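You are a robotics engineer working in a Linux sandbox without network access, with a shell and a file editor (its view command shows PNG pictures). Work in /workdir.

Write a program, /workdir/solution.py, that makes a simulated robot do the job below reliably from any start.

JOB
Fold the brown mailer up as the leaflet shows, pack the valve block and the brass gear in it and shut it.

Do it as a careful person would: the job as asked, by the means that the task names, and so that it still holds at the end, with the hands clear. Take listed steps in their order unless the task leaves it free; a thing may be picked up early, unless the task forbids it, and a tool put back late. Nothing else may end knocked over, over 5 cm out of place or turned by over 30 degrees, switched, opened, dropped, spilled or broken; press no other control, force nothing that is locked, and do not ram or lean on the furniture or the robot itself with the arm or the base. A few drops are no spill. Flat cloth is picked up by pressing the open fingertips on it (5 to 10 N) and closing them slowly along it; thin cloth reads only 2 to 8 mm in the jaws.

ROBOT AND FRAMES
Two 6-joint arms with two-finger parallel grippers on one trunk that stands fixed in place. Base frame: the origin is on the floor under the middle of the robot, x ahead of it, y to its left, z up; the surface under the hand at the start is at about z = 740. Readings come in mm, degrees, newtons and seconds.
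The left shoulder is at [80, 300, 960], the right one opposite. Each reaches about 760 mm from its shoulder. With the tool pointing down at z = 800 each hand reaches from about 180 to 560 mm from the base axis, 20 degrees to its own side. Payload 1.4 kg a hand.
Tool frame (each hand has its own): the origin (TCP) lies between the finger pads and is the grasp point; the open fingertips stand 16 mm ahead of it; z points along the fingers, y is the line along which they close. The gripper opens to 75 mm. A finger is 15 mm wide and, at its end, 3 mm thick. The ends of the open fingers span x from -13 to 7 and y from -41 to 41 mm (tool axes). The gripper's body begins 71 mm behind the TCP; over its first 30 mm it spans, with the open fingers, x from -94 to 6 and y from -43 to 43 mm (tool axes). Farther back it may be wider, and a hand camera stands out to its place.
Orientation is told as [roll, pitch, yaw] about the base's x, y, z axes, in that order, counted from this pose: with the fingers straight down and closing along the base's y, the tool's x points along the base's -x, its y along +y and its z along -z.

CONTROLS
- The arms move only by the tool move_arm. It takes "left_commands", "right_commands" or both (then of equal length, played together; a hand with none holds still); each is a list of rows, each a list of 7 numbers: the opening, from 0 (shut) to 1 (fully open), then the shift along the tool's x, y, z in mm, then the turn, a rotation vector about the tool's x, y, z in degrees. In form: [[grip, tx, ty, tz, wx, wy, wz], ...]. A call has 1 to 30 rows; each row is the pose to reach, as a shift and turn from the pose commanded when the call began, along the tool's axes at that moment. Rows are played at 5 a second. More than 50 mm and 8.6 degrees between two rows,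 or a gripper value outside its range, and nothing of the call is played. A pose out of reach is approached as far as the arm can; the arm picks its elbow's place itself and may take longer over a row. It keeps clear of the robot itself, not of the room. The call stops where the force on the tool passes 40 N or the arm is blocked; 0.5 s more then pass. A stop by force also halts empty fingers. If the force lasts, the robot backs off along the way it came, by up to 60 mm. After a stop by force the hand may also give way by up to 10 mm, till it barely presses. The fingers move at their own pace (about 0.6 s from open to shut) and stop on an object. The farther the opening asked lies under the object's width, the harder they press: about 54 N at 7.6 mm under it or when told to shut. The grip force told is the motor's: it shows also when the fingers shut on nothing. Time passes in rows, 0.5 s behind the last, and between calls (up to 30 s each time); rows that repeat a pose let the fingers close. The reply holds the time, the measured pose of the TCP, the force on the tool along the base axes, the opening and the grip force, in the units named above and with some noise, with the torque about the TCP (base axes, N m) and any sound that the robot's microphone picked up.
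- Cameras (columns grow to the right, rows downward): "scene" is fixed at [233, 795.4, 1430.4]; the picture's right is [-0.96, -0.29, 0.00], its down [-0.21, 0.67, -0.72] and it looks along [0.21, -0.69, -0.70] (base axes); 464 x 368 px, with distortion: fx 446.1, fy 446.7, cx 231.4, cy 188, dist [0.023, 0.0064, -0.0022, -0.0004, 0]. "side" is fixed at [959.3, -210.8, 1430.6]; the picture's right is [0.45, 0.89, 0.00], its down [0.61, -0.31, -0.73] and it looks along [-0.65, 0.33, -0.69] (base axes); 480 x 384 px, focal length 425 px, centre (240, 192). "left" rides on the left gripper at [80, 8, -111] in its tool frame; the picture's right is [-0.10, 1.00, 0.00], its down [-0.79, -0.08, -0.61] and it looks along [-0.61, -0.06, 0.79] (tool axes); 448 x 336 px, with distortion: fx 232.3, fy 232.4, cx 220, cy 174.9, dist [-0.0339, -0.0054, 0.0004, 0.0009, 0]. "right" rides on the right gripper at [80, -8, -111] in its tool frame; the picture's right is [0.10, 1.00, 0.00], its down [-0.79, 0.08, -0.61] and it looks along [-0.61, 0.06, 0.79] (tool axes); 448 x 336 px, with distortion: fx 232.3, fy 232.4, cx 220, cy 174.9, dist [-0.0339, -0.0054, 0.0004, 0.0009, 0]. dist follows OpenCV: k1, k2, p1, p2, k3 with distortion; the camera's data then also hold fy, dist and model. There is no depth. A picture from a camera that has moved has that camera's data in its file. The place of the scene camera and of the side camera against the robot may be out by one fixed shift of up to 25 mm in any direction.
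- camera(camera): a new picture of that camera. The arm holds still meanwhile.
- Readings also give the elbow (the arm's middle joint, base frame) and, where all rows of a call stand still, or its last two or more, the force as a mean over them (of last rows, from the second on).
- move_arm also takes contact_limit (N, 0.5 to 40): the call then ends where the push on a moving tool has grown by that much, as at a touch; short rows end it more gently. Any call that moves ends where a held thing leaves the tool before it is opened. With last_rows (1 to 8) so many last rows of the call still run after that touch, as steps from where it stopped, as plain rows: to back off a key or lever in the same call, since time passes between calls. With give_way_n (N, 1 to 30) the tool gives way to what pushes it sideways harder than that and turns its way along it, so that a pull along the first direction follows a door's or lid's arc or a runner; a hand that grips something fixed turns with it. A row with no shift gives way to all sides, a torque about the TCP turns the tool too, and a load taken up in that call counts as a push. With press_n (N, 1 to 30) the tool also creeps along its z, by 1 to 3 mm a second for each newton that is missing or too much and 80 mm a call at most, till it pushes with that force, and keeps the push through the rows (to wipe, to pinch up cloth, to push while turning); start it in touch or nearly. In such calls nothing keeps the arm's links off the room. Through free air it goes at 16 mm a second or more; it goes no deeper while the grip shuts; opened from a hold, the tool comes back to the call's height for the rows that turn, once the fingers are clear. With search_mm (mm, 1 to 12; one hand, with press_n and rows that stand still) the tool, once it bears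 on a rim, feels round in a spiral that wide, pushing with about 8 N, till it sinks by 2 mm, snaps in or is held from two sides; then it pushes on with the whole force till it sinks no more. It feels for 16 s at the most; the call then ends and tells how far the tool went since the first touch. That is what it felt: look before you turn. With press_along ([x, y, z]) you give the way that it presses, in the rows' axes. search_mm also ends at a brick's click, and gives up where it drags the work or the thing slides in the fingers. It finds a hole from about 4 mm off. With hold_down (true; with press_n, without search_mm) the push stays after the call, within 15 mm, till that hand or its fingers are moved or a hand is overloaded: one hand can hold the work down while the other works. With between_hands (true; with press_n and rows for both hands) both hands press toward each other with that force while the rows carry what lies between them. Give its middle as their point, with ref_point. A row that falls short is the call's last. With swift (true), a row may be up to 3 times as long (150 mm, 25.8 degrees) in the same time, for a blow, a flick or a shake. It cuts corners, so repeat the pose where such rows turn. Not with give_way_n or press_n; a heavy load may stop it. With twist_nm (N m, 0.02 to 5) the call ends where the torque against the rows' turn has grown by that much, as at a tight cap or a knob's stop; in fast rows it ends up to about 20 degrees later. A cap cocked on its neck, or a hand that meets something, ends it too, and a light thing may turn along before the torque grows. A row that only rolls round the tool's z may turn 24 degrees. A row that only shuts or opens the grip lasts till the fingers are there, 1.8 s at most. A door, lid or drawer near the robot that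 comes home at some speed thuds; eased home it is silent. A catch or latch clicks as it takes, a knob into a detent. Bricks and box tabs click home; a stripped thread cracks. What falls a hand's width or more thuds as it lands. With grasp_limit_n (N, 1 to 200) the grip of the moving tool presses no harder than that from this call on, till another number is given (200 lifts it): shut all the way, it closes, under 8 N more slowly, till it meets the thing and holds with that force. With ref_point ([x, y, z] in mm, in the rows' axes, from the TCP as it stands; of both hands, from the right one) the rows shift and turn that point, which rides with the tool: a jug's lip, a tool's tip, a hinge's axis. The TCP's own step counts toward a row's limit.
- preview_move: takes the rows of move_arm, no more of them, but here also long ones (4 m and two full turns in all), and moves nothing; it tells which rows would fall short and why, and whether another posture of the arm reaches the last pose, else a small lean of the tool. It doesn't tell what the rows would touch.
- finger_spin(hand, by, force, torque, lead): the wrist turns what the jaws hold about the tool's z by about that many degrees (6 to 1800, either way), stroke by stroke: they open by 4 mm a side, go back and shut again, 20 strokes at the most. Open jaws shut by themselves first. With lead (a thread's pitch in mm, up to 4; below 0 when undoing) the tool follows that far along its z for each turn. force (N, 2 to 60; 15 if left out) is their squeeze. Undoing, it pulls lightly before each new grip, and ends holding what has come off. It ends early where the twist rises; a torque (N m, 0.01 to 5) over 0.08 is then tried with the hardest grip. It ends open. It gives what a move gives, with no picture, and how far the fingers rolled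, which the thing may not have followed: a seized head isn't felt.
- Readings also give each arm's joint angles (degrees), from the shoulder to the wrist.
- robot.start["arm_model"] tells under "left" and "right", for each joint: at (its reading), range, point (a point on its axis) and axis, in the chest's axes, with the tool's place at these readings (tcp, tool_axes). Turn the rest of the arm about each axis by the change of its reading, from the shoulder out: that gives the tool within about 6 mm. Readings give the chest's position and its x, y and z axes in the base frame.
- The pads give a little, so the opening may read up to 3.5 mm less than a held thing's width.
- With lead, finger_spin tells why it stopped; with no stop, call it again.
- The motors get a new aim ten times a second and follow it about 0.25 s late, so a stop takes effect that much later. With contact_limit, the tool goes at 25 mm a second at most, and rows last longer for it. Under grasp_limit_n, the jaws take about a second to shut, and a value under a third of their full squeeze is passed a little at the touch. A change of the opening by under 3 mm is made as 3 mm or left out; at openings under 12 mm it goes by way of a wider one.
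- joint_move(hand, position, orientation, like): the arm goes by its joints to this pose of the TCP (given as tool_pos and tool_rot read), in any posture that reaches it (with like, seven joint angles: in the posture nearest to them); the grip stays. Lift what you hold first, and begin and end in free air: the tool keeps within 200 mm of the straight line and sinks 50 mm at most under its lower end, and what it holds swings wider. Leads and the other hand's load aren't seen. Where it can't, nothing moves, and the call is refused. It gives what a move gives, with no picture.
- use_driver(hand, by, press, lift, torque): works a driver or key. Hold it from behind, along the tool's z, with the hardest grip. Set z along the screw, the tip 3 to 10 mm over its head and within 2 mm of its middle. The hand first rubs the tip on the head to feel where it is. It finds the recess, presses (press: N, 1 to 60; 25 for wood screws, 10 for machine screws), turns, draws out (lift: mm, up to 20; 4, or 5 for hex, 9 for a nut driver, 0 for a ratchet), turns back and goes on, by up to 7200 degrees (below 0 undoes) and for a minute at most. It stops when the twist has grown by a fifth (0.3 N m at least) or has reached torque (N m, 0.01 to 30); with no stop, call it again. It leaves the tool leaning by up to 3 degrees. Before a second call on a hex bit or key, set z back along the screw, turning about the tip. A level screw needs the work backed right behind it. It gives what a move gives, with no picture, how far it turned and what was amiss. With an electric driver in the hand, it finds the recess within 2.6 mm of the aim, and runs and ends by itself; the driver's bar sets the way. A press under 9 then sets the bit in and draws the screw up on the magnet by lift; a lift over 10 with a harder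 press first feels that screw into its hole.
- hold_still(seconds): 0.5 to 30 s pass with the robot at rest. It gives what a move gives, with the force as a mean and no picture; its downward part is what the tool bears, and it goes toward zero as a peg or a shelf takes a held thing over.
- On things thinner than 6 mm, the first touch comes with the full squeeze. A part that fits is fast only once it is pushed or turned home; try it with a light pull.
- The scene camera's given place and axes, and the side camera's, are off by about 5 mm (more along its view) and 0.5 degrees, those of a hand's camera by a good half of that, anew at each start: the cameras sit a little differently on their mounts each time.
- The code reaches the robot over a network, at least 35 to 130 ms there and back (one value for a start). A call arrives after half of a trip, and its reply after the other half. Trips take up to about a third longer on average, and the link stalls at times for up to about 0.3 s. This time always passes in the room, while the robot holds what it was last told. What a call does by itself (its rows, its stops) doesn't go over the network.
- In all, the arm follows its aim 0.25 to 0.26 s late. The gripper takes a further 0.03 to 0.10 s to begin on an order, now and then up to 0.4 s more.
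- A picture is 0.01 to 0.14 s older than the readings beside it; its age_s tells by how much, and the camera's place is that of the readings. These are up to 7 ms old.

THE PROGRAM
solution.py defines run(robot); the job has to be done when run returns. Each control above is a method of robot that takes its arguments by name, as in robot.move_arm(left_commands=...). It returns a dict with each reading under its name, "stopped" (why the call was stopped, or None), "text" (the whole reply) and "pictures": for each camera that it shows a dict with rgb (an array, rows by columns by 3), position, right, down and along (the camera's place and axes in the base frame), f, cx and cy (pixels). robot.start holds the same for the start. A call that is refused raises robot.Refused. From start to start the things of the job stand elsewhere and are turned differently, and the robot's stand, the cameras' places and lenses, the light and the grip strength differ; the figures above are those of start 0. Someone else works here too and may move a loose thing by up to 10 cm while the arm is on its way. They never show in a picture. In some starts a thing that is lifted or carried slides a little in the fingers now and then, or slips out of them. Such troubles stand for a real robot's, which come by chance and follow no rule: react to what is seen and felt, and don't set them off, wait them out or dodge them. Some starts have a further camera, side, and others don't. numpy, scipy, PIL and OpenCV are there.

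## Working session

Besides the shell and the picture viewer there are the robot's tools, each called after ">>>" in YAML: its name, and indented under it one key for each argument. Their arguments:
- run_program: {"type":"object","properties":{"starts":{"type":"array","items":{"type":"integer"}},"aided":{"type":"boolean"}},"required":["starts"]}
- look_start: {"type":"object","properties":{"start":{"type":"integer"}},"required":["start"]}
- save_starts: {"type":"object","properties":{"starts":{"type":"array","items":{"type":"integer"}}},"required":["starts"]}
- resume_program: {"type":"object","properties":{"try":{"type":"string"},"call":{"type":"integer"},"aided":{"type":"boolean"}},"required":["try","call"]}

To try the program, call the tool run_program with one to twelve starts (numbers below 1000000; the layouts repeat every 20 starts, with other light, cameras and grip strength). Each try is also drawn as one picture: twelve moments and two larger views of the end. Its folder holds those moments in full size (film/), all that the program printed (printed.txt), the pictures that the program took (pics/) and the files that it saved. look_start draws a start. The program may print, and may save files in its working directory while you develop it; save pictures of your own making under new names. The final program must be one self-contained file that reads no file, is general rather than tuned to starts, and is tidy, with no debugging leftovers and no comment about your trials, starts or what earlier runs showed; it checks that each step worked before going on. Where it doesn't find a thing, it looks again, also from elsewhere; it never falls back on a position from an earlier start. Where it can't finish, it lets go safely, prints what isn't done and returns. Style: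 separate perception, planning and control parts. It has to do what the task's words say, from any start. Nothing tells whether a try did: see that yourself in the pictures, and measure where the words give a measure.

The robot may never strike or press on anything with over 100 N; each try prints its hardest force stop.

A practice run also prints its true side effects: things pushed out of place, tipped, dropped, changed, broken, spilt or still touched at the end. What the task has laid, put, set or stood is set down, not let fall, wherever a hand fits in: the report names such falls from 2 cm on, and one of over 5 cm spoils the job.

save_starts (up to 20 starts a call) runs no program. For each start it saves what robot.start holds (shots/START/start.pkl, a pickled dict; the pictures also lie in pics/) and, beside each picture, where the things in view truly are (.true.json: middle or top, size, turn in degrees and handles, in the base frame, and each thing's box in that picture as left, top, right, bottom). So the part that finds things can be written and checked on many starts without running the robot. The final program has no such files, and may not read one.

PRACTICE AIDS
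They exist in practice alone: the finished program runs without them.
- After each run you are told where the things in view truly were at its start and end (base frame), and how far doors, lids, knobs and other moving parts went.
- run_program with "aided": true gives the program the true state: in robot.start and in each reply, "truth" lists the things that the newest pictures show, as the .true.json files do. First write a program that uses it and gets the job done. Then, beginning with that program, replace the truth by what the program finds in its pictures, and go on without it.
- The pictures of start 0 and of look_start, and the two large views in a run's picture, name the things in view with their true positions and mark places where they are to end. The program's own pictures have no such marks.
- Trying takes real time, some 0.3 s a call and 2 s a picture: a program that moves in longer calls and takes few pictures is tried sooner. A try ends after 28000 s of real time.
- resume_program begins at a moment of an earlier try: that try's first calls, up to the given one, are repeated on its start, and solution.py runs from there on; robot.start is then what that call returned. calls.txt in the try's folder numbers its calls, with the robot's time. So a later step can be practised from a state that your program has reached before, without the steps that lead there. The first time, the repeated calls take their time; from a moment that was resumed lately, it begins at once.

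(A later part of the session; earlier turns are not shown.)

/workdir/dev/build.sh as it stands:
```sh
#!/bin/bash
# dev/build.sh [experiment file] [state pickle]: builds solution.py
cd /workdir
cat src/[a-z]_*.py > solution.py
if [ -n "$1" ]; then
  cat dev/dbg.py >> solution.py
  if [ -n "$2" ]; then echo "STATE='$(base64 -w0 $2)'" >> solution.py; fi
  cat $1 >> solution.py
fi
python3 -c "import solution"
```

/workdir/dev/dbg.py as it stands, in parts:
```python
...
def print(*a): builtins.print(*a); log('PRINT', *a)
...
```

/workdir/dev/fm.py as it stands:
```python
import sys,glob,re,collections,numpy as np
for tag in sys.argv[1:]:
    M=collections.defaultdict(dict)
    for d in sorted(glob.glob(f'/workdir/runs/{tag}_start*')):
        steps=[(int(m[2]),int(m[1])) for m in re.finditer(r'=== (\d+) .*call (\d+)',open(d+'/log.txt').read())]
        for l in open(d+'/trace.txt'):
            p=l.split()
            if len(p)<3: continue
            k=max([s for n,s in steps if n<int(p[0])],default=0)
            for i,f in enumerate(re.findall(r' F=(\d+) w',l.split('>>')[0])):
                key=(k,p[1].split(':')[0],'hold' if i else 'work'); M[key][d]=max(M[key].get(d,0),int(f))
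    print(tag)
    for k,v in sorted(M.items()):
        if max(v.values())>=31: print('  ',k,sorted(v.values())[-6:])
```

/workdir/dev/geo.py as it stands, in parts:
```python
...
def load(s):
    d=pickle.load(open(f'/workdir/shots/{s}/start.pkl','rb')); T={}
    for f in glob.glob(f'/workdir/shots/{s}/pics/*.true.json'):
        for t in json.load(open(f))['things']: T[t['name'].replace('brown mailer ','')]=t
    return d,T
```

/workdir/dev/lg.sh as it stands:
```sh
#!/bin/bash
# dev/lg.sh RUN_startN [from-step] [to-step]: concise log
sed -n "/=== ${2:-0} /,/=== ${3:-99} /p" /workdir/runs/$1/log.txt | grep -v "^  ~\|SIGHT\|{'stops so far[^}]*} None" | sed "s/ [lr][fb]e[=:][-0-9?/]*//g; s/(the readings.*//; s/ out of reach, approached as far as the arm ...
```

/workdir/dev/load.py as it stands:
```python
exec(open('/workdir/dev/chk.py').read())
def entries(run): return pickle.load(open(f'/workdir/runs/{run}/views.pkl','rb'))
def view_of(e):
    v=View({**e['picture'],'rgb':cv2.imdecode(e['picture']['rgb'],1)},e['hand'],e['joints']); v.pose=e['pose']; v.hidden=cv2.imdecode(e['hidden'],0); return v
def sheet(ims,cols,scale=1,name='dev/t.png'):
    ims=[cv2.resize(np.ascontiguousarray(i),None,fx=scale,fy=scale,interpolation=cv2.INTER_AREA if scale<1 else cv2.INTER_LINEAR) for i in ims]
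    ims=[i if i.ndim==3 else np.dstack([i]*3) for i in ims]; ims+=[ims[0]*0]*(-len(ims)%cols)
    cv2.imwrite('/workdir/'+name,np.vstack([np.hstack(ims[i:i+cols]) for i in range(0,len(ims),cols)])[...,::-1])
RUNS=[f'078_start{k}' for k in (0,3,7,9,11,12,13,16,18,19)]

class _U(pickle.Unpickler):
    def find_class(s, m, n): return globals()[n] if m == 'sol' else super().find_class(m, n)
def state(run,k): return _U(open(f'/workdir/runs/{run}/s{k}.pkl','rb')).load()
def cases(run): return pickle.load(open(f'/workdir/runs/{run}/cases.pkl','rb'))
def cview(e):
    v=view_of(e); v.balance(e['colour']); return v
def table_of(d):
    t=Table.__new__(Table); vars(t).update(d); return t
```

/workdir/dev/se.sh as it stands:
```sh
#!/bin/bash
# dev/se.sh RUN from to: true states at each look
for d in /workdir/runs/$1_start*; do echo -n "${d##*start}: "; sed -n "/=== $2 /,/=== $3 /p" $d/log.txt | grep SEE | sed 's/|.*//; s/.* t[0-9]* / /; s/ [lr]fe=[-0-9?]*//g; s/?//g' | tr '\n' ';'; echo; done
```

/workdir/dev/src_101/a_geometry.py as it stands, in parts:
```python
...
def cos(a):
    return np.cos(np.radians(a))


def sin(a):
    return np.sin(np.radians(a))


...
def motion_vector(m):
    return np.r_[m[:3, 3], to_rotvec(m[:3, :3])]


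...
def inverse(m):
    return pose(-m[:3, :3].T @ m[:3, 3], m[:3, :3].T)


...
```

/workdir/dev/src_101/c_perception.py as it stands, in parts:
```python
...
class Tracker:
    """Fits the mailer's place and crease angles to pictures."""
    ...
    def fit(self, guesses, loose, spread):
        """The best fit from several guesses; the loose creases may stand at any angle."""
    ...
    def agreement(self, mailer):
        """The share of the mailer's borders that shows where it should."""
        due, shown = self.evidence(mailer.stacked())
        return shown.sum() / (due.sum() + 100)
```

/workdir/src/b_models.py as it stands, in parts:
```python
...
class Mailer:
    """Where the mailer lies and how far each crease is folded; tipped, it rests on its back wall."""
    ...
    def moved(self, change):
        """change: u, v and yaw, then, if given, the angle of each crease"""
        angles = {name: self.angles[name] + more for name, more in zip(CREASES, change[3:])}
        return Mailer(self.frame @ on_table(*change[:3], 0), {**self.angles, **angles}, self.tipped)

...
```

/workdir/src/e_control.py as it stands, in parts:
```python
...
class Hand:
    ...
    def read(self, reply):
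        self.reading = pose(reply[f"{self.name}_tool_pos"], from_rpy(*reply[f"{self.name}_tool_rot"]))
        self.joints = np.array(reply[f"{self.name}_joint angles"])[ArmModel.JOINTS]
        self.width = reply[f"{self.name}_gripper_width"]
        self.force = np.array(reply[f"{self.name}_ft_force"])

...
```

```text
truly, at the end (base frame, mm): brown mailer middle [372.0, 1.0, 741.0], turned -86.0 degrees; valve block middle [366.0, 34.0, 751.0], turned 4.0 degrees; brown mailer inside top [376.0, 1.0, 743.0], turned -86.0 degrees; brass gear middle [369.0, -34.0, 751.0], turned 77.0 degrees; brown mailer left wall top middle [365.0, 96.0, 805.0], turned to 89.8 degrees (shut 90.0, open 0.0); brown mailer right wall top middle [380.0, -94.0, 804.0], turned to 91.4 degrees (shut 90.0, open 0.0); brown mailer left outer wall middle [365.0, 99.0, 773.0], turned to 89.6 degrees (shut 90.0, open 0.0); brown mailer right front ear middle [348.0, -96.0, 772.0], turned to 89.5 degrees (shut 90.0, open 0.0); brown mailer left front ear middle [333.0, 93.0, 772.0], turned to 89.5 degrees (shut 90.0, open 0.0); brown mailer right outer wall middle [380.0, -97.0, 773.0], turned to 89.6 degrees (shut 90.0, open 0.0); brown mailer left inner wall middle [365.0, 92.0, 774.0], turned to 89.5 degrees (shut 90.0, open 0.0); brown mailer left lid wing middle [367.0, 88.0, 779.0], turned to 90.2 degrees (shut 90.0, open 0.0); brown mailer right inner wall middle [380.0, -90.0, 773.0], turned to 88.0 degrees (shut 90.0, open 0.0); brown mailer left back ear middle [396.0, 98.0, 771.0], turned to 89.5 degrees (shut 90.0, open 0.0); brown mailer right lid wing middle [380.0, -85.0, 779.0], turned to 91.9 degrees (shut 90.0, open 0.0); brown mailer right back ear middle [411.0, -92.0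, 771.0], turned to 89.5 degrees (shut 90.0, open 0.0)
truly, parts that move: brown mailer right back ear turns from 90 (shut) to 0 (open) degrees: 0 at the start, -1 to 169.4 on the way, 89.5 at the end; brown mailer right lid wing turns from 90 (shut) to 0 (open) degrees: 0 at the start, 0 to 172 on the way, 91.9 at the end; brown mailer right wall top turns from 90 (shut) to 0 (open) degrees: 0 at the start, 0 to 97.3 on the way, 91.4 at the end; brown mailer right outer wall turns from 90 (shut) to 0 (open) degrees: -0 at the start, -0 to 90.4 on the way, 89.6 at the end; brown mailer right inner wall turns from 90 (shut) to 0 (open) degrees: 0 at the start, 0 to 107.4 on the way, 88 at the end; brown mailer back wall turns from 90 (shut) to 0 (open) degrees: -0 at the start, -0 to 91.2 on the way, 91.2 at the end; brown mailer lid turns from 90 (shut) to 0 (open) degrees: -0 at the start, -1.5 to 91.2 on the way, 91.1 at the end; brown mailer right front ear turns from 90 (shut) to 0 (open) degrees: -0 at the start, -70.5 to 172 on the way, 89.5 at the end
372.4 0.8 y4.4 t0 L=91? T=88?

start 33: the program ran to its end; ended at 1206 s after 574 calls; force stops 0; side effects: none; picture: runs/101_start33/film.png
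truly, at the start (base frame, mm): brown mailer middle [271.0, 70.0, 741.0], turned -63.0 degrees; valve block middle [439.0, 318.0, 748.0], turned 10.0 degrees; brown mailer inside top [274.0, 72.0, 743.0], turned -63.0 degrees; brass gear middle [524.0, -304.0, 748.0], turned -5.0 degrees; brown mailer left back ear middle [294.0, 216.0, 741.0], turned to 0.0 degrees (shut 90.0, open 0.0); brown mailer left lid wing middle [377.0, 247.0, 741.0], turned to 0.0 degrees (shut 90.0, open 0.0); brown mailer back wall middle [349.0, 110.0, 741.0], turned to -0.0 degrees (shut 90.0, open 0.0); brown mailer lid middle [426.0, 148.0, 741.0], turned to -0.0 degrees (shut 90.0, open 0.0); brown mailer left outer wall middle [212.0, 186.0, 741.0], turned to -0.0 degrees (shut 90.0, open 0.0); brown mailer left wall top middle [197.0, 217.0, 741.0], turned to 0.0 degrees (shut 90.0, open 0.0); brown mailer tuck flap middle [500.0, 186.0, 741.0], turned to -0.0 degrees (shut 90.0, open 0.0); brown mailer left inner wall middle [181.0, 248.0, 741.0], turned to 0.0 degrees (shut 90.0, open 0.0); brown mailer right lid wing middle [476.0, 50.0, 741.0], turned to 0.0 degrees (shut 90.0, open 0.0); brown mailer right back ear middle [402.0, 2.0, 741.0], turned to 0.0 degrees (shut 90.0, open 0.0); brown mailer left front ear middle [139.0, 138.0, 741.0], turned to -0.0 degrees (shut 90.0, open 0.0); brown mailer front wall middle [192.0, 31.0, 741.0], turned to 0.0 degrees (shut 90.0, open 0.0)
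truly, at the end (base frame, mm): brown mailer middle [378.0, -1.0, 741.0], turned -90.0 degrees; valve block middle [378.0, 32.0, 751.0], turned -1.0 degrees; brown mailer right wall top middle [378.0, -97.0, 804.0], turned to 90.9 degrees (shut 90.0, open 0.0); brown mailer left wall top middle [378.0, 94.0, 805.0], turned to 89.6 degrees (shut 90.0, open 0.0); brown mailer right outer wall middle [378.0, -100.0, 773.0], turned to 89.6 degrees (shut 90.0, open 0.0); brown mailer left outer wall middle [378.0, 97.0, 773.0], turned to 89.6 degrees (shut 90.0, open 0.0); brown mailer right inner wall middle [378.0, -93.0, 773.0], turned to 88.5 degrees (shut 90.0, open 0.0); brown mailer right lid wing middle [379.0, -88.0, 779.0], turned to 89.8 degrees (shut 90.0, open 0.0); brown mailer left inner wall middle [378.0, 90.0, 774.0], turned to 89.8 degrees (shut 90.0, open 0.0); brown mailer left lid wing middle [379.0, 86.0, 779.0], turned to 89.1 degrees (shut 90.0, open 0.0); brown mailer right back ear middle [409.0, -97.0, 771.0], turned to 89.5 degrees (shut 90.0, open 0.0); brown mailer left back ear middle [409.0, 94.0, 771.0], turned to 89.5 degrees (shut 90.0, open 0.0); brown mailer lid middle [378.0, -1.0, 802.0], turned to 91.1 degrees (shut 90.0, open 0.0); brown mailer front wall middle [321.0, -1.0, 773.0], turned to 89.2 degrees (shut 90.0, open 0.0); brown mailer tuck flap middle [324.0, -1.0, 772.0], turned to 88.5 degrees (shut 90.0, open 0.0); brown mailer back wall middle [434.0, -1.0, 773.0], turned to 91.2 degrees (shut 90.0, open 0.0)
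truly, parts that move: brown mailer left back ear turns from 90 (shut) to 0 (open) degrees: 0 at the start, 0 to 161.4 on the way, 89.5 at the end; brown mailer left lid wing turns from 90 (shut) to 0 (open) degrees: 0 at the start, -1.3 to 172 on the way, 89.1 at the end; brown mailer back wall turns from 90 (shut) to 0 (open) degrees: -0 at the start, -0 to 91.2 on the way, 91.2 at the end; brown mailer lid turns from 90 (shut) to 0 (open) degrees: -0 at the start, -1.5 to 91.2 on the way, 91.1 at the end; brown mailer left outer wall turns from 90 (shut) to 0 (open) degrees: -0 at the start, -0 to 90.4 on the way, 89.6 at the end; brown mailer left wall top turns from 90 (shut) to 0 (open) degrees: 0 at the start, 0 to 91.4 on the way, 89.6 at the end; brown mailer tuck flap turns from 90 (shut) to 0 (open) degrees: -0 at the start, -1.2 to 140.8 on the way, 88.5 at the end; brown mailer left inner wall turns from 90 (shut) to 0 (open) degrees: 0 at the start, 0 to 105.8 on the way, 89.8 at the end
377.8 -1.2 y0.0 t0 L=91 T=88

start 34: the program ran to its end; ended at 1218 s after 573 calls; force stops 0; side effects: none; picture: runs/101_start34/film.png
truly, at the start (base frame, mm): brown mailer middle [300.0, 126.0, 741.0], turned -103.0 degrees; valve block middle [460.0, 272.0, 748.0], turned 169.0 degrees; brown mailer inside top [304.0, 125.0, 743.0], turned -103.0 degrees; brass gear middle [510.0, -121.0, 748.0], turned -79.0 degrees; brown mailer left front ear middle [242.0, 262.0, 741.0], turned to -0.0 degrees (shut 90.0, open 0.0); brown mailer left outer wall middle [329.0, 253.0, 741.0], turned to -0.0 degrees (shut 90.0, open 0.0); brown mailer left wall top middle [337.0, 287.0, 741.0], turned to 0.0 degrees (shut 90.0, open 0.0);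 brown mailer left inner wall middle [344.0, 320.0, 741.0], turned to 0.0 degrees (shut 90.0, open 0.0); brown mailer left back ear middle [411.0, 224.0, 741.0], turned to 0.0 degrees (shut 90.0, open 0.0); brown mailer front wall middle [215.0, 146.0, 741.0], turned to 0.0 degrees (shut 90.0, open 0.0); brown mailer back wall middle [386.0, 107.0, 741.0], turned to -0.0 degrees (shut 90.0, open 0.0); brown mailer left lid wing middle [495.0, 195.0, 741.0], turned to 0.0 degrees (shut 90.0, open 0.0); brown mailer lid middle [470.0, 88.0, 741.0], turned to -0.0 degrees (shut 90.0, open 0.0); brown mailer right front ear middle [189.0, 28.0, 741.0], turned to -0.0 degrees (shut 90.0, open 0.0); brown mailer right outer wall middle [272.0, -1.0, 741.0], turned to -0.0 degrees (shut 90.0, open 0.0); brown mailer right back ear middle [358.0, -10.0, 741.0], turned to 0.0 degrees (shut 90.0, open 0.0)
truly, at the end (base frame, mm): brown mailer middle [374.0, -2.0, 741.0], turned -87.0 degrees; valve block middle [373.0, 37.0, 751.0], turned -177.0 degrees; brown mailer inside top [378.0, -1.0, 743.0], turned -87.0 degrees; brass gear middle [372.0, -32.0, 751.0], turned -103.0 degrees; brown mailer left wall top middle [369.0, 93.0, 805.0], turned to 89.8 degrees (shut 90.0, open 0.0); brown mailer right wall top middle [379.0, -97.0, 804.0], turned to 91.0 degrees (shut 90.0, open 0.0); brown mailer right front ear middle [348.0, -98.0, 772.0], turned to 89.5 degrees (shut 90.0, open 0.0); brown mailer left front ear middle [337.0, 92.0, 772.0], turned to 89.5 degrees (shut 90.0, open 0.0); brown mailer left outer wall middle [369.0, 97.0, 773.0], turned to 89.6 degrees (shut 90.0, open 0.0); brown mailer right outer wall middle [380.0, -100.0, 773.0], turned to 89.6 degrees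 (shut 90.0, open 0.0); brown mailer right lid wing middle [380.0, -89.0, 779.0], turned to 89.0 degrees (shut 90.0, open 0.0); brown mailer right inner wall middle [379.0, -93.0, 773.0], turned to 88.3 degrees (shut 90.0, open 0.0); brown mailer left inner wall middle [369.0, 90.0, 774.0], turned to 89.6 degrees (shut 90.0, open 0.0); brown mailer left lid wing middle [371.0, 85.0, 779.0], turned to 90.4 degrees (shut 90.0, open 0.0); brown mailer left back ear middle [400.0, 95.0, 771.0], turned to 89.5 degrees (shut 90.0, open 0.0); brown mailer right back ear middle [410.0, -95.0, 771.0], turned to 89.5 degrees (shut 90.0, open 0.0)
truly, parts that move: brown mailer left front ear turns from 90 (shut) to 0 (open) degrees: -0 at the start, -70.1 to 172 on the way, 89.5 at the end; brown mailer left outer wall turns from 90 (shut) to 0 (open) degrees: -0 at the start, -0 to 90.4 on the way, 89.6 at the end; brown mailer left wall top turns from 90 (shut) to 0 (open) degrees: 0 at the start, 0 to 92.3 on the way, 89.8 at the end; brown mailer left inner wall turns from 90 (shut) to 0 (open) degrees: 0 at the start, 0 to 107 on the way, 89.6 at the end; brown mailer left back ear turns from 90 (shut) to 0 (open) degrees: 0 at the start, 0 to 160 on the way, 89.5 at the end; brown mailer front wall turns from 90 (shut) to 0 (open) degrees: 0 at the start, 0 to 158.9 on the way, 89.2 at the end; brown mailer back wall turns from 90 (shut) to 0 (open) degrees: -0 at the start, -0 to 91.4 on the way, 91.2 at the end; brown mailer left lid wing turns from 90 (shut) to 0 (open) degrees: 0 at the start, -1 to 168.5 on the way, 90.4 at the end
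374.4 -1.8 y3.2 t0 L=91? T=88?

start 36: the program ran to its end; ended at 1272 s after 604 calls; force stops 0; side effects: none; picture: runs/101_start36/film.png
truly, at the start (base frame, mm): brown mailer middle [248.0, -48.0, 741.0], turned -125.0 degrees; valve block middle [316.0, 233.0, 748.0], turned 52.0 degrees; brown mailer inside top [251.0, -50.0, 743.0], turned -125.0 degrees; brass gear middle [354.0, -356.0, 748.0], turned -133.0 degrees; brown mailer left outer wall middle [323.0, 58.0, 741.0], turned to -0.0 degrees (shut 90.0, open 0.0); brown mailer left front ear middle [247.0, 100.0, 741.0], turned to -0.0 degrees (shut 90.0, open 0.0); brown mailer left wall top middle [344.0, 86.0, 741.0], turned to 0.0 degrees (shut 90.0, open 0.0); brown mailer left inner wall middle [363.0, 114.0, 741.0], turned to 0.0 degrees (shut 90.0, open 0.0); brown mailer front wall middle [176.0, 3.0, 741.0], turned to 0.0 degrees (shut 90.0, open 0.0); brown mailer left back ear middle [388.0, -1.0, 741.0], turned to 0.0 degrees (shut 90.0, open 0.0); brown mailer back wall middle [320.0, -99.0, 741.0], turned to -0.0 degrees (shut 90.0, open 0.0); brown mailer left lid wing middle [454.0, -60.0, 741.0], turned to 0.0 degrees (shut 90.0, open 0.0); brown mailer right front ear middle [108.0, -95.0, 741.0], turned to -0.0 degrees (shut 90.0, open 0.0); brown mailer right outer wall middle [172.0, -154.0, 741.0], turned to -0.0 degrees (shut 90.0, open 0.0); brown mailer lid middle [390.0, -149.0, 741.0], turned to -0.0 degrees (shut 90.0, open 0.0); brown mailer right back ear middle [249.0, -196.0, 741.0], turned to 0.0 degrees (shut 90.0, open 0.0)
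truly, at the end (base frame, mm): brown mailer middle [370.0, -6.0, 741.0], turned -87.0 degrees; valve block middle [369.0, 31.0, 751.0], turned 3.0 degrees; brown mailer inside top [374.0, -6.0, 743.0], turned -87.0 degrees; brass gear middle [369.0, -37.0, 751.0], turned 170.0 degrees; brown mailer right wall top middle [375.0, -101.0, 804.0], turned to 91.1 degrees (shut 90.0, open 0.0); brown mailer left wall top middle [366.0, 89.0, 805.0], turned to 89.0 degrees (shut 90.0, open 0.0); brown mailer right outer wall middle [375.0, -104.0, 773.0], turned to 89.6 degrees (shut 90.0, open 0.0); brown mailer right lid wing middle [375.0, -93.0, 779.0], turned to 89.6 degrees (shut 90.0, open 0.0); brown mailer right inner wall middle [375.0, -97.0, 773.0], turned to 88.3 degrees (shut 90.0, open 0.0); brown mailer left outer wall middle [366.0, 93.0, 773.0], turned to 89.6 degrees (shut 90.0, open 0.0); brown mailer left front ear middle [334.0, 88.0, 772.0], turned to 89.5 degrees (shut 90.0, open 0.0); brown mailer left inner wall middle [366.0, 86.0, 774.0], turned to 90.3 degrees (shut 90.0, open 0.0); brown mailer left lid wing middle [367.0, 82.0, 779.0], turned to 89.1 degrees (shut 90.0, open 0.0); brown mailer right back ear middle [405.0, -99.0, 771.0], turned to 89.5 degrees (shut 90.0, open 0.0); brown mailer left back ear middle [396.0, 91.0, 771.0], turned to 89.5 degrees (shut 90.0, open 0.0); brown mailer lid middle [370.0, -6.0, 802.0], turned to 91.1 degrees (shut 90.0, open 0.0)
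truly, parts that move: brown mailer left outer wall turns from 90 (shut) to 0 (open) degrees: -0 at the start, -4.6 to 90.3 on the way, 89.6 at the end; brown mailer left front ear turns from 90 (shut) to 0 (open) degrees: -0 at the start, -67.9 to 172 on the way, 89.5 at the end; brown mailer left wall top turns from 90 (shut) to 0 (open) degrees: 0 at the start, 0 to 91.5 on the way, 89 at the end; brown mailer left inner wall turns from 90 (shut) to 0 (open) degrees: 0 at the start, 0 to 107.6 on the way, 90.3 at the end; brown mailer front wall turns from 90 (shut) to 0 (open) degrees: 0 at the start, 0 to 158.3 on the way, 89.2 at the end; brown mailer left back ear turns from 90 (shut) to 0 (open) degrees: 0 at the start, 0 to 160 on the way, 89.5 at the end; brown mailer back wall turns from 90 (shut) to 0 (open) degrees: -0 at the start, -0 to 91.4 on the way, 91.2 at the end; brown mailer left lid wing turns from 90 (shut) to 0 (open) degrees: 0 at the start, -0.6 to 168.5 on the way, 89.1 at the end
370.4 -5.8 y2.6 t0 L=91 T=88?

start 39: the program ran to its end; ended at 1121 s after 522 calls; force stops 0; side effects: none; picture: runs/101_start39/film.png
truly, at the start (base frame, mm): brown mailer middle [403.0, 180.0, 741.0], turned -122.0 degrees; valve block middle [593.0, 418.0, 748.0], turned -155.0 degrees; brown mailer inside top [407.0, 178.0, 743.0], turned -122.0 degrees; brass gear middle [548.0, -106.0, 748.0], turned -42.0 degrees; brown mailer left front ear middle [393.0, 328.0, 741.0], turned to -0.0 degrees (shut 90.0, open 0.0); brown mailer front wall middle [329.0, 227.0, 741.0], turned to 0.0 degrees (shut 90.0, open 0.0); brown mailer left wall top middle [490.0, 321.0, 741.0], turned to 0.0 degrees (shut 90.0, open 0.0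); brown mailer left inner wall middle [508.0, 350.0, 741.0], turned to 0.0 degrees (shut 90.0, open 0.0); brown mailer left outer wall middle [472.0, 291.0, 741.0], turned to -0.0 degrees (shut 90.0, open 0.0); brown mailer right inner wall middle [298.0, 11.0, 741.0], turned to 0.0 degrees (shut 90.0, open 0.0)
truly, at the end (base frame, mm): brown mailer middle [374.0, -5.0, 741.0], turned -88.0 degrees; valve block middle [368.0, 28.0, 751.0], turned -178.0 degrees; brown mailer inside top [378.0, -5.0, 743.0], turned -88.0 degrees; brass gear middle [373.0, -39.0, 751.0], turned -69.0 degrees; brown mailer right wall top middle [378.0, -100.0, 804.0], turned to 90.7 degrees (shut 90.0, open 0.0); brown mailer left wall top middle [370.0, 90.0, 805.0], turned to 89.7 degrees (shut 90.0, open 0.0); brown mailer right front ear middle [346.0, -101.0, 772.0], turned to 89.5 degrees (shut 90.0, open 0.0); brown mailer right outer wall middle [378.0, -103.0, 773.0], turned to 89.6 degrees (shut 90.0, open 0.0); brown mailer left front ear middle [339.0, 89.0, 772.0], turned to 89.5 degrees (shut 90.0, open 0.0); brown mailer left outer wall middle [370.0, 94.0, 773.0], turned to 89.6 degrees (shut 90.0, open 0.0); brown mailer right lid wing middle [378.0, -92.0, 779.0], turned to 89.0 degrees (shut 90.0, open 0.0); brown mailer right inner wall middle [377.0, -96.0, 773.0], turned to 88.6 degrees (shut 90.0, open 0.0); brown mailer left inner wall middle [371.0, 86.0, 774.0], turned to 89.6 degrees (shut 90.0, open 0.0); brown mailer left lid wing middle [372.0, 82.0, 779.0], turned to 89.0 degrees (shut 90.0, open 0.0); brown mailer right back ear middle [408.0, -99.0, 771.0], turned to 89.5 degrees (shut 90.0, open 0.0); brown mailer left back ear middle [401.0, 91.0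, 771.0], turned to 89.5 degrees (shut 90.0, open 0.0)
truly, parts that move: brown mailer left front ear turns from 90 (shut) to 0 (open) degrees: -0 at the start, -66.4 to 172 on the way, 89.5 at the end; brown mailer front wall turns from 90 (shut) to 0 (open) degrees: 0 at the start, 0 to 157.9 on the way, 89.2 at the end; brown mailer left wall top turns from 90 (shut) to 0 (open) degrees: 0 at the start, 0 to 98.2 on the way, 89.7 at the end; brown mailer left inner wall turns from 90 (shut) to 0 (open) degrees: 0 at the start, 0 to 107.6 on the way, 89.6 at the end; brown mailer left outer wall turns from 90 (shut) to 0 (open) degrees: -0 at the start, -4.6 to 90.4 on the way, 89.6 at the end; brown mailer right inner wall turns from 90 (shut) to 0 (open) degrees: 0 at the start, 0 to 107.4 on the way, 88.6 at the end; brown mailer right front ear turns from 90 (shut) to 0 (open) degrees: -0 at the start, -66.4 to 172 on the way, 89.5 at the end; brown mailer right outer wall turns from 90 (shut) to 0 (open) degrees: -0 at the start, -0 to 90.4 on the way, 89.6 at the end
373.8 -5.0 y2.3 t0 L=91? T=88?
```

```bash
cd /workdir && rm -rf dev/src_101 && cp -r src dev/src_101 && dev/build.sh && python3 dev/fm.py 101 && W=170 dev/lg.sh 101_start28 3 4 && dev/se.sh 101 3 4 && dev/se.sh 101 14 99
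```

```text
101
   (2, 'lift_edge', 'hold') [29, 29, 30, 30, 31, 31]
   (8, 'lift_edge', 'hold') [24, 24, 26, 27, 28, 31]
   (8, 'seat_side', 'work') [27, 27, 28, 28, 28, 34]
=== 3 front wall call 167 t=297
#181 t=323 SEE6 361.3 0.0 y-0.3 t0 B=40? | err [-1.4  0.1  0.1] B:33/40 0.56 2s 
  #186 EXTRA act:1965>lift_edge:1496 {'left hand': 'row 8 (row 8: the arm would meet the other arm; short by 3.0 mm and 0.0 degrees)'} None
PRINT raising the front wall: left hand: row 8 (row 8: the arm would meet the other arm; short by 3.0 mm and 0.0 degrees)
#206 t=374 SEE7 359.6 1.0 y-0.2 t0 F=2? B=35? | err [-1.5 -0.7 -0. ]  0.56 10s 
  #211 EXTRA act:1965>lift_edge:1496 {'left hand': 'row 8 (row 8: the arm would meet the other arm; short by 4.0 mm and 1.0 degrees)'} None
PRINT raising the front wall: left hand: row 8 (row 8: the arm would meet the other arm; short by 4.0 mm and 1.0 degrees)
#231 t=424 SEE8 358.8 2.2 y-0.6 t0 F=31? B=35? | err [-1.  0.  0.]  0.51 10s 
#252 t=466 SEE9 358.6 2.6 y-0.3 t0 F=88 B=35 | err [-0.7  1.5 -0.1] L:-5/-0 0.57 7s 
=== 4 back wall upright call 255 t=471
21:  B=40 lbe=28 ; F=4 B=39 lbe=28 ; F=36 B=39 lbe=28 ; F=90 B=39 lbe=28 ;
25:  B=40 lbe=30 ; F=3 B=38 lbe=30 ; F=39 B=38 lbe=30 ; F=89 B=38 lbe=30 ;
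26:  B=40 lbe=29 ; F=2 B=38 lbe=29 ; F=37 B=38 lbe=29 ; F=88 B=38 lbe=29 ;
27:  B=41 lbe=29 ; B=38 lbe=29 ; F=5 B=38 lbe=29 ; F=38 B=38 lbe=29 ; F=90 B=38 lbe=29 ;
28:  B=40 lbe=28 ; F=2 B=35 lbe=28 ; F=31 B=35 lbe=28 ; F=88 B=35 lbe=28 ;
31:  B=40 lbe=29 ; F=4 B=37 lbe=29 ; F=35 B=37 lbe=29 ; F=89 B=37 lbe=29 ;
33:  B=40 lbe=28 ; B=36 lbe=28 ; F=37 B=36 lbe=28 ; F=89 B=36 lbe=28 ;
34:  B=40 lbe=29 ; F=5 B=38 lbe=29 ; F=39 B=38 lbe=29 ; F=90 B=37 lbe=29 ;
36:  B=40 lbe=29 ; B=35 lbe=29 ; F=37 B=35 lbe=29 ; F=89 B=35 lbe=29 ;
39:  B=40 lbe=29 ; F=36 B=38 lbe=29 ; F=88 B=38 lbe=29 ;
21:  L=2 T=48 ; L=26 T=83 ; L=91 T=88 ;
25:  T=54 ; L=26 T=82 ; L=91 T=88 ;
26:  L=2 T=47 ; L=26 T=82 ; L=91 T=88 ;
27:  L=2 T=49 ; L=26 T=83 ; L=91 T=88 ;
28:  L=2 T=54 ; L=26 T=83 ; L=91 T=88 ;
31:  L=2 T=54 ; L=26 T=82 ; L=91 T=88 ;
33:  L=2 T=51 ; L=26 T=83 ; L=91 T=88 ;
34:  L=2 T=45 ; L=26 T=83 ; L=91 T=88 ;
36:  L=2 T=51 ; L=26 T=83 ; L=19 T=82 ; L=91 T=88 ;
39:  L=2 T=55 ; L=26 T=83 ; L=91 T=88 ;
```

View /workdir/runs/101_start28/film.png

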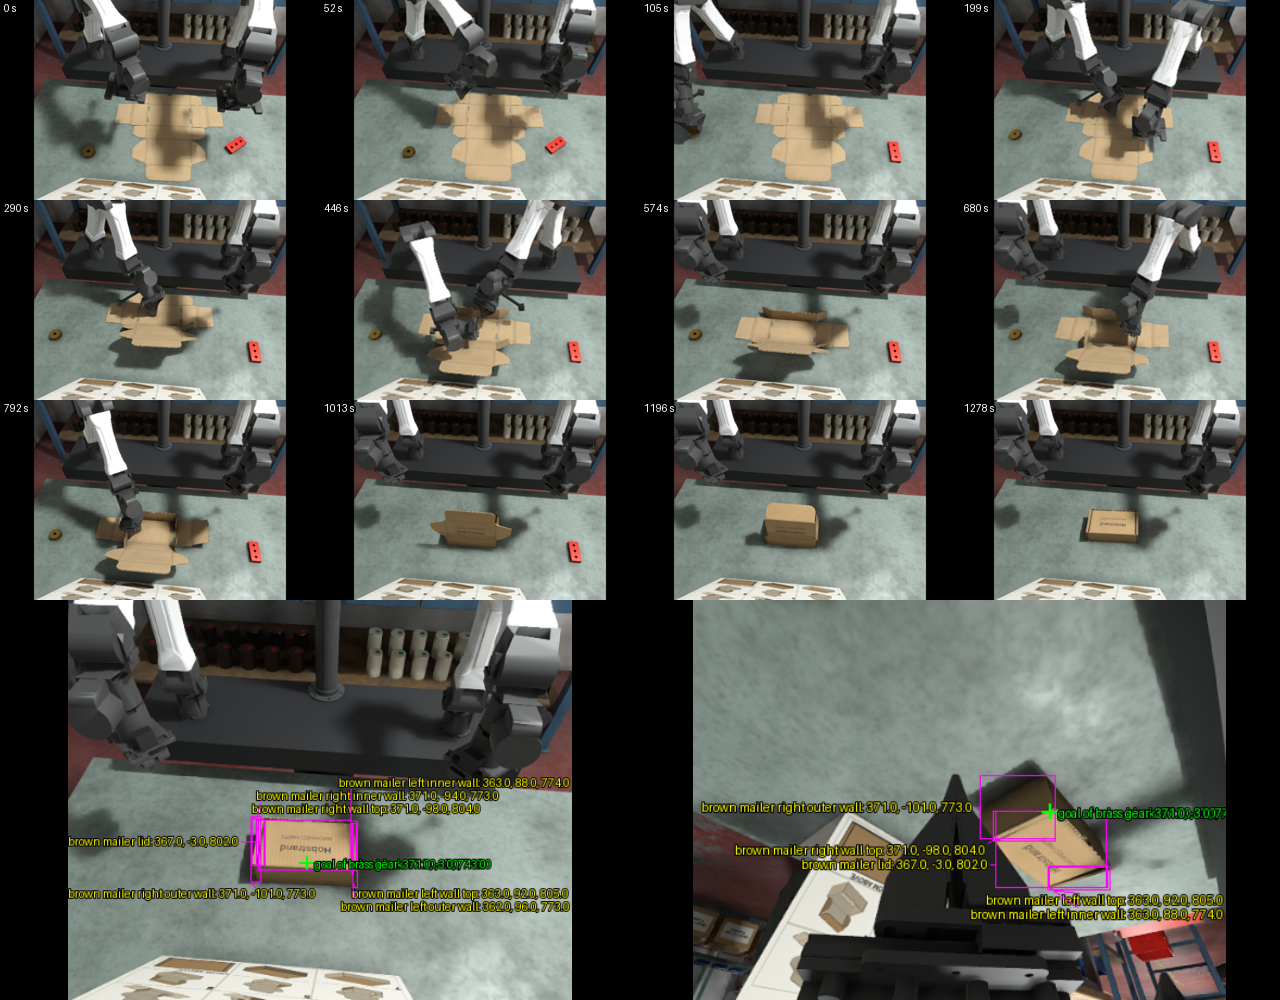

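```bash
cd /workdir && W=150 dev/lg.sh 101_start36 14 99; grep "shut_lid\|press_lid" runs/101_start36/trace.txt | cut -c1-150; for d in runs/101_start* runs/100_start*; do sed -n "/=== 14 /,/=== 99 /p" $d/log.txt | grep SEE | sed -n 2p | sed 's/.*t0 //'; done
```

```text
=== 14 lid call 535 t=1124
#552 t=1167 SEE25 381.6 2.0 y0.9 t0 L=2? T=51? | err [-0.8  1.9  0.5] lr:81/89 li:72/90 rw:83/90 ro:86/90 rr:81/91 ri:114/88 0.59 11s 
#567 t=1204 SEE26 368.6 -1.6 y-0.8 t0 L=26? T=83 | err [-0.7  1.2  0.2] lr:81/89 li:76/90 rw:82/90 rr:80/91 ri:113/88 0.62 10s 
#582 t=1228 SEE27 379.2 -6.0 y-0.7 t0 L=19? T=82 | err [-0.3  2.7  0.1] L:24/19 lr:83/89 li:72/90 rw:79/90 ro:85/90 rr:80/91 ri:114/88 0.49 1s 
#602 t=1271 SEE28 370.4 -5.8 y2.6 t0 L=91 T=88? | err [-1.2  2.2  0.1] lr:72/89 li:73/90 rw:79/90 ro:85/90 rr:82/91 ri:111/88 0.60 10s 
=== 15 END call 602 t=1271
PRINT 370.4 -5.8 y2.6 t0 L=91 T=88?
583 shut_lid:1688 l at=-21,21,179 err=-3.1,3.1,-0.4 ff=0,0,0 P=-0,-0,-2 F=2 w=60
584 shut_lid:1689 l at=-43,21,120 err=2.5,3.7,-3.2 ff=0,0,-3 P=2,-2,0 F=3 w=54 >> L=40 T=105
585 shut_lid:1690 l at=-31,21,102 err=-7.3,5.4,-5.0 ff=0,0,-4 P=-2,2,-1 F=3 w=36 >> L=56 T=127
586 shut_lid:1692 l at=-37,21,86 err=-6.6,5.5,-7.4 ff=0,0,-6 P=-3,3,-2 F=5 w=37 >> L=66
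587 shut_lid:1692 l at=-39,21,73 err=-6.9,5.8,-8.5 ff=0,0,-6 P=-1,1,-5 F=5 w=37 >> L=75
588 shut_lid:1693 l at=-10,20,80 err=4.1,5.3,-5.5 ff=0,0,-7 P=-1,-2,-5 F=5 w=75 >> x=371 yaw=3 L=80 T=98 vbx=369 bgx=369
589 press_lid:1698 l at=-11,20,68 err=4.7,5.4,-4.1 ff=0,0,-8 P=-1,-2,-15 F=15 w=75 >> L=91 T=88
590 press_lid:1698 l at=-11,20,68 err=2.9,6.7,-6.2 ff=0,0,-14 P=-0,-5,-22 F=23 w=75 >> 
591 press_lid:1699 l at=-11,20,98 err=0.4,0.9,-0.1 ff=0,0,0 P=0,-0,2 F=1 w=75
592 press_lid:1700 l at=2,72,194 err=3.1,1.0,-1.2 ff=0,0,0 P=-1,0,3 F=3 w=75
L=26? T=83? | err [-0.   0.9 -0. ] lfe:80/90 lbe:82/90 lw:85/90 lr:76/91 li:115/89 rfe:99/90 rbe:102/90 rw:83/90 rr:78/91 ri:114/88 a=0.65 11s 
L=26? T=82? | err [-1.   1.2  0.4] lfe:80/90 lbe:82/90 lr:65/90 li:83/90 rfe:99/90 rbe:103/90 rw:83/90 rr:76/91 ri:117/88 a=0.68 11s 
L=26? T=82? | err [-0.5  2.2 -0.1] lbe:83/90 li:68/89 rfe:100/90 rbe:99/90 rw:84/92 ri:99/88 a=0.56 10s 
L=26? T=83? | err [0.  1.6 0. ] lfe:81/90 lbe:82/90 lr:72/91 li:83/88 rfe:101/90 rbe:98/90 rw:84/90 ri:99/88 a=0.67 10s 
L=26? T=83? | err [ 0.5  3.3 -0.2] lfe:81/90 lbe:84/90 lo:94/90 lr:101/90 li:62/89 rbe:96/90 rw:83/92 rr:103/91 a=0.59 12s 
L=26? T=82? | err [-2.2  3.5 -0.1] lfe:82/90 lbe:83/90 lo:99/90 lr:126/90 li:58/90 rbe:99/90 rw:81/92 ro:85/90 rr:83/91 ri:113/88 a=0.52 11s 
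L=26 T=83 | err [0.2 2.2 0.2] lfe:80/90 lbe:83/90 lr:104/90 li:52/90 rfe:95/90 rbe:97/90 rw:80/90 rr:103/91 a=0.57 10s 
L=26? T=83? | err [ 0.7  2.9 -0.2] lfe:80/90 lbe:84/90 lr:94/90 li:71/90 rfe:98/90 rbe:102/90 rw:80/89 rr:72/91 ri:122/88 a=0.62 11s 
L=26? T=83 | err [-0.7  1.2  0.2] lfe:100/90 lbe:82/90 lr:81/89 li:76/90 rfe:97/90 rbe:98/90 rw:82/90 rr:80/91 ri:113/88 a=0.62 10s 
L=26? T=83? | err [-0.4 -3.   0. ] lfe:75/90 lw:78/88 lr:69/90 li:124/90 rfe:108/90 rbe:104/90 ro:94/90 rr:104/91 ri:82/89 a=0.62 10s 
L=26? T=83? rr=84 ri=95 | err [-0.1  0.4 -0. ] lfe:80/90 lbe:81/90 lw:84/88 lr:69/90 li:121/90 rfe:78/90 rbe:98/90 rw:85/90 rr:71/84 ri:120/95 a=0.64 10s 
L=26? T=83? | err [-0.1  0.6 -0.1] lfe:105/90 lbe:80/90 lw:84/89 lr:71/89 li:120/90 rfe:102/90 rbe:105/90 rw:85/89 rr:73/91 ri:119/89 a=0.65 10s 
L=27? T=83? rr=86 ri=94 | err [-0.2  2.4  0. ] lfe:81/90 lbe:81/90 lr:61/89 li:86/90 rfe:100/90 rbe:102/90 rw:84/90 ro:94/90 rr:142/86 ri:45/94 a=0.58 9s 
L=25? T=83? rr=85 ri=95 | err [ 0.2  1.5 -0.1] lfe:99/90 lbe:81/90 lr:79/90 li:79/90 rfe:99/90 rw:84/90 rr:71/85 ri:121/95 a=0.62 10s 
L=26? T=83? lw=93 rr=83 ri=96 | err [-0.6 -3.   0.1] lfe:76/90 lbe:82/90 lw:84/93 lr:69/88 li:124/91 rfe:110/90 rbe:109/90 rr:69/83 ri:104/96 a=0.67 10s 
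L=26? T=82 rr=84 ri=95 | err [-0.2  3.4 -0.4] lfe:109/90 lbe:84/90 lr:97/90 li:58/89 rfe:97/90 rbe:99/90 rw:80/90 ro:85/90 rr:75/84 ri:119/95 a=0.62 10s 
L=26 T=82 rr=81 ri=98 | err [-0.5  2.7 -0.1] lfe:81/90 lbe:82/90 li:95/90 rfe:73/90 rbe:100/90 rw:80/89 ro:86/90 rr:70/81 ri:124/98 a=0.57 10s 
L=27? T=83 rr=84 ri=96 | err [ 1.   0.5 -0.1] lfe:80/90 lbe:81/90 lr:79/87 li:111/92 rfe:101/90 rbe:101/90 rw:83/90 rr:73/84 ri:119/96 a=0.56 9s 
```

```bash
cd /workdir && awk '$1>=568 && $1<=574' runs/101_start36/trace.txt | cut -c1-150
```

```text
568 hold_front_wall:1648 l at=-56,25,83 err=-6.4,4.5,-1.6 ff=0,0,0 P=3,-4,-1 F=5 w=36 >> x=373 y=-4 L=24 T=109 vbx=373 vby=33 bgx=368
569 hold_front_wall:1649 l at=-56,25,38 err=1.3,1.4,-0.7 ff=0,0,0 P=-1,0,-1 F=3 w=2 >> x=369 L=18 T=115 vbx=369 bgy=-36
570 slide_box:1486 l at=-45,25,38 err=-0.6,1.5,-1.0 ff=0,0,0 P=4,-1,-2 F=6 w=2 >> x=378 y=-6 vbx=378 bgx=374
571 let_go:1431 l at=-56,25,38 err=-1.4,2.3,-0.8 ff=0,0,0 P=0,1,-1 F=2 w=35 >> T=118
572 let_go:1432 l at=-86,25,118 err=1.9,-0.6,-1.0 ff=0,0,0 P=-1,0,3 F=3 w=35 >> T=82
573 rest:1406 l at=-68,298,184 err=1.3,-0.1,-1.9 ff=0,0,0 P=3,1,2 F=4 w=0
574 look_from:1733 l at=6,219,199 err=-0.1,-0.7,-0.8 ff=0,0,0 P=3,-1,2 F=4 w=0 | r at=6,-219,199 err=0.6,0.2,0.2 ff=0,0,0 P=4,1,1 F=4 w=0
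```

```bash
cd /workdir && sed -n '/^class Tracker/,$p' src/c_perception.py; cat dev/t30.py | head -40
```

```text
class Tracker:
    """Fits the mailer's place and crease angles to pictures."""

    def __init__(self, views):
        self.views = views

    def cover(self, poses):
        """Pixels of card less pixels of anything else, within the silhouette."""
        corners = np.vstack([apply(m, outline) for m, outline in zip(poses, OUTLINES.values())])
        ends, total = np.cumsum([len(outline) for outline in OUTLINES.values()]), 0.0
        for view in self.views:
            shape = np.zeros_like(view.hidden)
            for polygon in np.split(np.clip(view.project(corners)[0] * 8, -3e4, 3e4).astype(np.int32), ends[:-1]):
                cv2.fillPoly(shape, [polygon], 1, shift=3)
            total += view.cardness[shape > view.hidden].sum()
        return float(total)

    def evidence(self, poses):
        """For each panel, the pixels of border that should show, and how many of these do."""
        due, shown = np.zeros((2, len(poses)))
        for view in self.views:
            edges = Edges(view, poses)
            if len(edges.index):
                due += np.bincount(EDGE_PANEL[edges.index], edges.length, len(poses))
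                shown += np.bincount(EDGE_PANEL[edges.index], edges.length * edges.steps(1.5)[1], len(poses))
        return due, shown

    def score(self, mailer):
        poses = mailer.stacked()
        due, shown = self.evidence(poses)
        return 0.12 * self.cover(poses) + shown.sum() - 0.45 * due.sum()

    def shifted(self, mailer, steps):
        """Climbs to the place nearby where the silhouette fits best."""
        best = self.cover(mailer.stacked())
        for step in steps:
            for _ in range(10):
                trials = [mailer.moved(step * sign * axis * (1, 1, 0.4)) for axis in np.eye(3) for sign in (1, -1)]
                covers = [self.cover(trial.stacked()) for trial in trials]
                if max(covers) <= best:
                    break
                best, mailer = max(covers), trials[int(np.argmax(covers))]
        return mailer

    def scanned(self, mailer, crease):
        """The mailer with that angle of one crease which fits best."""
        angles = np.r_[mailer.angles[crease], np.arange(-64 if "ear" in crease else -8, 136, 4)]
        return max((mailer.folded({crease: angle}) for angle in angles),
                   key=lambda trial: self.score(trial) - 0.1 * abs(trial.angles[crease] - mailer.angles[crease]))

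    def refined(self, mailer, spread):
        """Least squares on the panels' borders; spread tells how far each crease may give."""
        stiffness, moved = 1 / np.r_[20, 20, 10, [spread[name] for name in CREASES]] ** 2, 0
        for reach in (6, 4, 3, 2.5, 2.5):
            poses = mailer.stacked()
            points = edge_points(poses)
            nudged = np.array([edge_points(mailer.moved(0.1 * change).stacked()) for change in np.eye(len(stiffness))])
            information, pull = np.diag(stiffness), -stiffness * moved
            for view in self.views:
                edges = Edges(view, poses)
                if len(edges.index):
                    offsets, clarity = edges.steps(reach)
                    jac = ((view.project(nudged[:, edges.index])[0] - view.project(points[edges.index])[0]) * edges.normals).sum(2) / 0.1
                    weights = clarity ** 2 * np.where(edges.free, 1, 0.5) * edges.length / (1 + (3 * offsets / reach) ** 2) / 10
                    information, pull = information + (jac * weights) @ jac.T, pull + (jac * weights) @ offsets
            change = np.linalg.solve(information, pull)
            mailer, moved = mailer.moved(change), moved + change
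        return mailer

    def fit(self, guesses, loose, spread):
        """The best fit from several guesses; the loose creases may stand at any angle."""
        fits = []
        for mailer in guesses:
            mailer = self.shifted(mailer, (12, 4))
            for _ in range(2):
                for crease in loose:
                    mailer = self.scanned(mailer, crease)
                mailer = self.refined(mailer, {**spread, **dict.fromkeys(loose, 20)})
            fits.append(mailer)
        return max(fits, key=self.score)

    def agreement(self, mailer):
        """The share of the mailer's borders that shows where it should."""
        due, shown = self.evidence(mailer.stacked())
        return shown.sum() / (due.sum() + 100)
exec(open('/workdir/dev/load.py').read())
for run in sys.argv[1:]:
    out=[]
    for i,c in enumerate(cases(run)):
        if len(c['views'])<4 or not 12<c['angles']['back']<65: continue
        T=Tracker([cview(e) for e in c['views']]); G=[Mailer(f,{**a,'back':c['angles']['back']} if c['tilt']>5 else a) for f,a in c['guesses'][:2]]
        a=T.fit(G,c['loose'],c['spread']); b=T.fit([Mailer(g.frame,g.angles,True) for g in G],c['loose'],c['spread'])
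        out.append(f"s{c['step']} t{c['tilt']} {T.score(a):.0f}/{T.score(b):.0f} B{b.angles['back']:.0f}")
    print(run,' | '.join(out))
```

```bash
cd /workdir && cat > dev/t31.py <<'E'
exec(open('/workdir/dev/load.py').read())
rng=np.random.default_rng(int(sys.argv[2]))
out=[]
for i,c in enumerate(cases(sys.argv[1])):
    if i%2: continue
    T=Tracker([cview(e) for e in c['views']]); a=rng.uniform(0,360)
    G=[Mailer(f,an).moved((100*cos(a),100*sin(a),rng.uniform(-15,15))) for f,an in c['guesses'][:1]]
    m=T.fit(G,c['loose'],c['spread']); e=motion_vector(inverse(c['frame'])@m.frame)[[0,1,5]]
    out.append(f"s{c['step']} {np.hypot(*e[:2]):.0f}mm {e[2]:.0f}d a{T.agreement(m):.2f}")
print(' | '.join(out))
E
(python3 dev/t31.py 101_start28 1 & python3 dev/t31.py 101_start39 2; wait)
```

```text
s2 2mm 0d a0.63 | s2 1mm -0d a0.65 | s2 2mm -0d a0.58 | s3 1mm 0d a0.55 | s3 1mm 0d a0.52 | s4 1mm -0d a0.57 | s5 2mm -0d a0.57 | s5 2mm 0d a0.57 | s6 11mm -4d a0.30 | s8 3mm 0d a0.60 | s9 1mm -0d a0.61 | s10 228mm 10d a0.02 | s12 5mm -3d a0.43 | s14 256mm -7d a0.00 | s14 3mm -0d a0.64
s2 0mm 0d a0.64 | s2 2mm -0d a0.65 | s3 1mm 0d a0.55 | s3 2mm -0d a0.59 | s5 1mm 0d a0.61 | s5 3mm -0d a0.57 | s6 3mm -0d a0.73 | s8 127mm 19d a0.13 | s9 3mm 0d a0.67 | s10 1mm -0d a0.58 | s12 1mm -0d a0.60 | s14 236mm 9d a0.01 | s14 3mm -0d a0.60
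```

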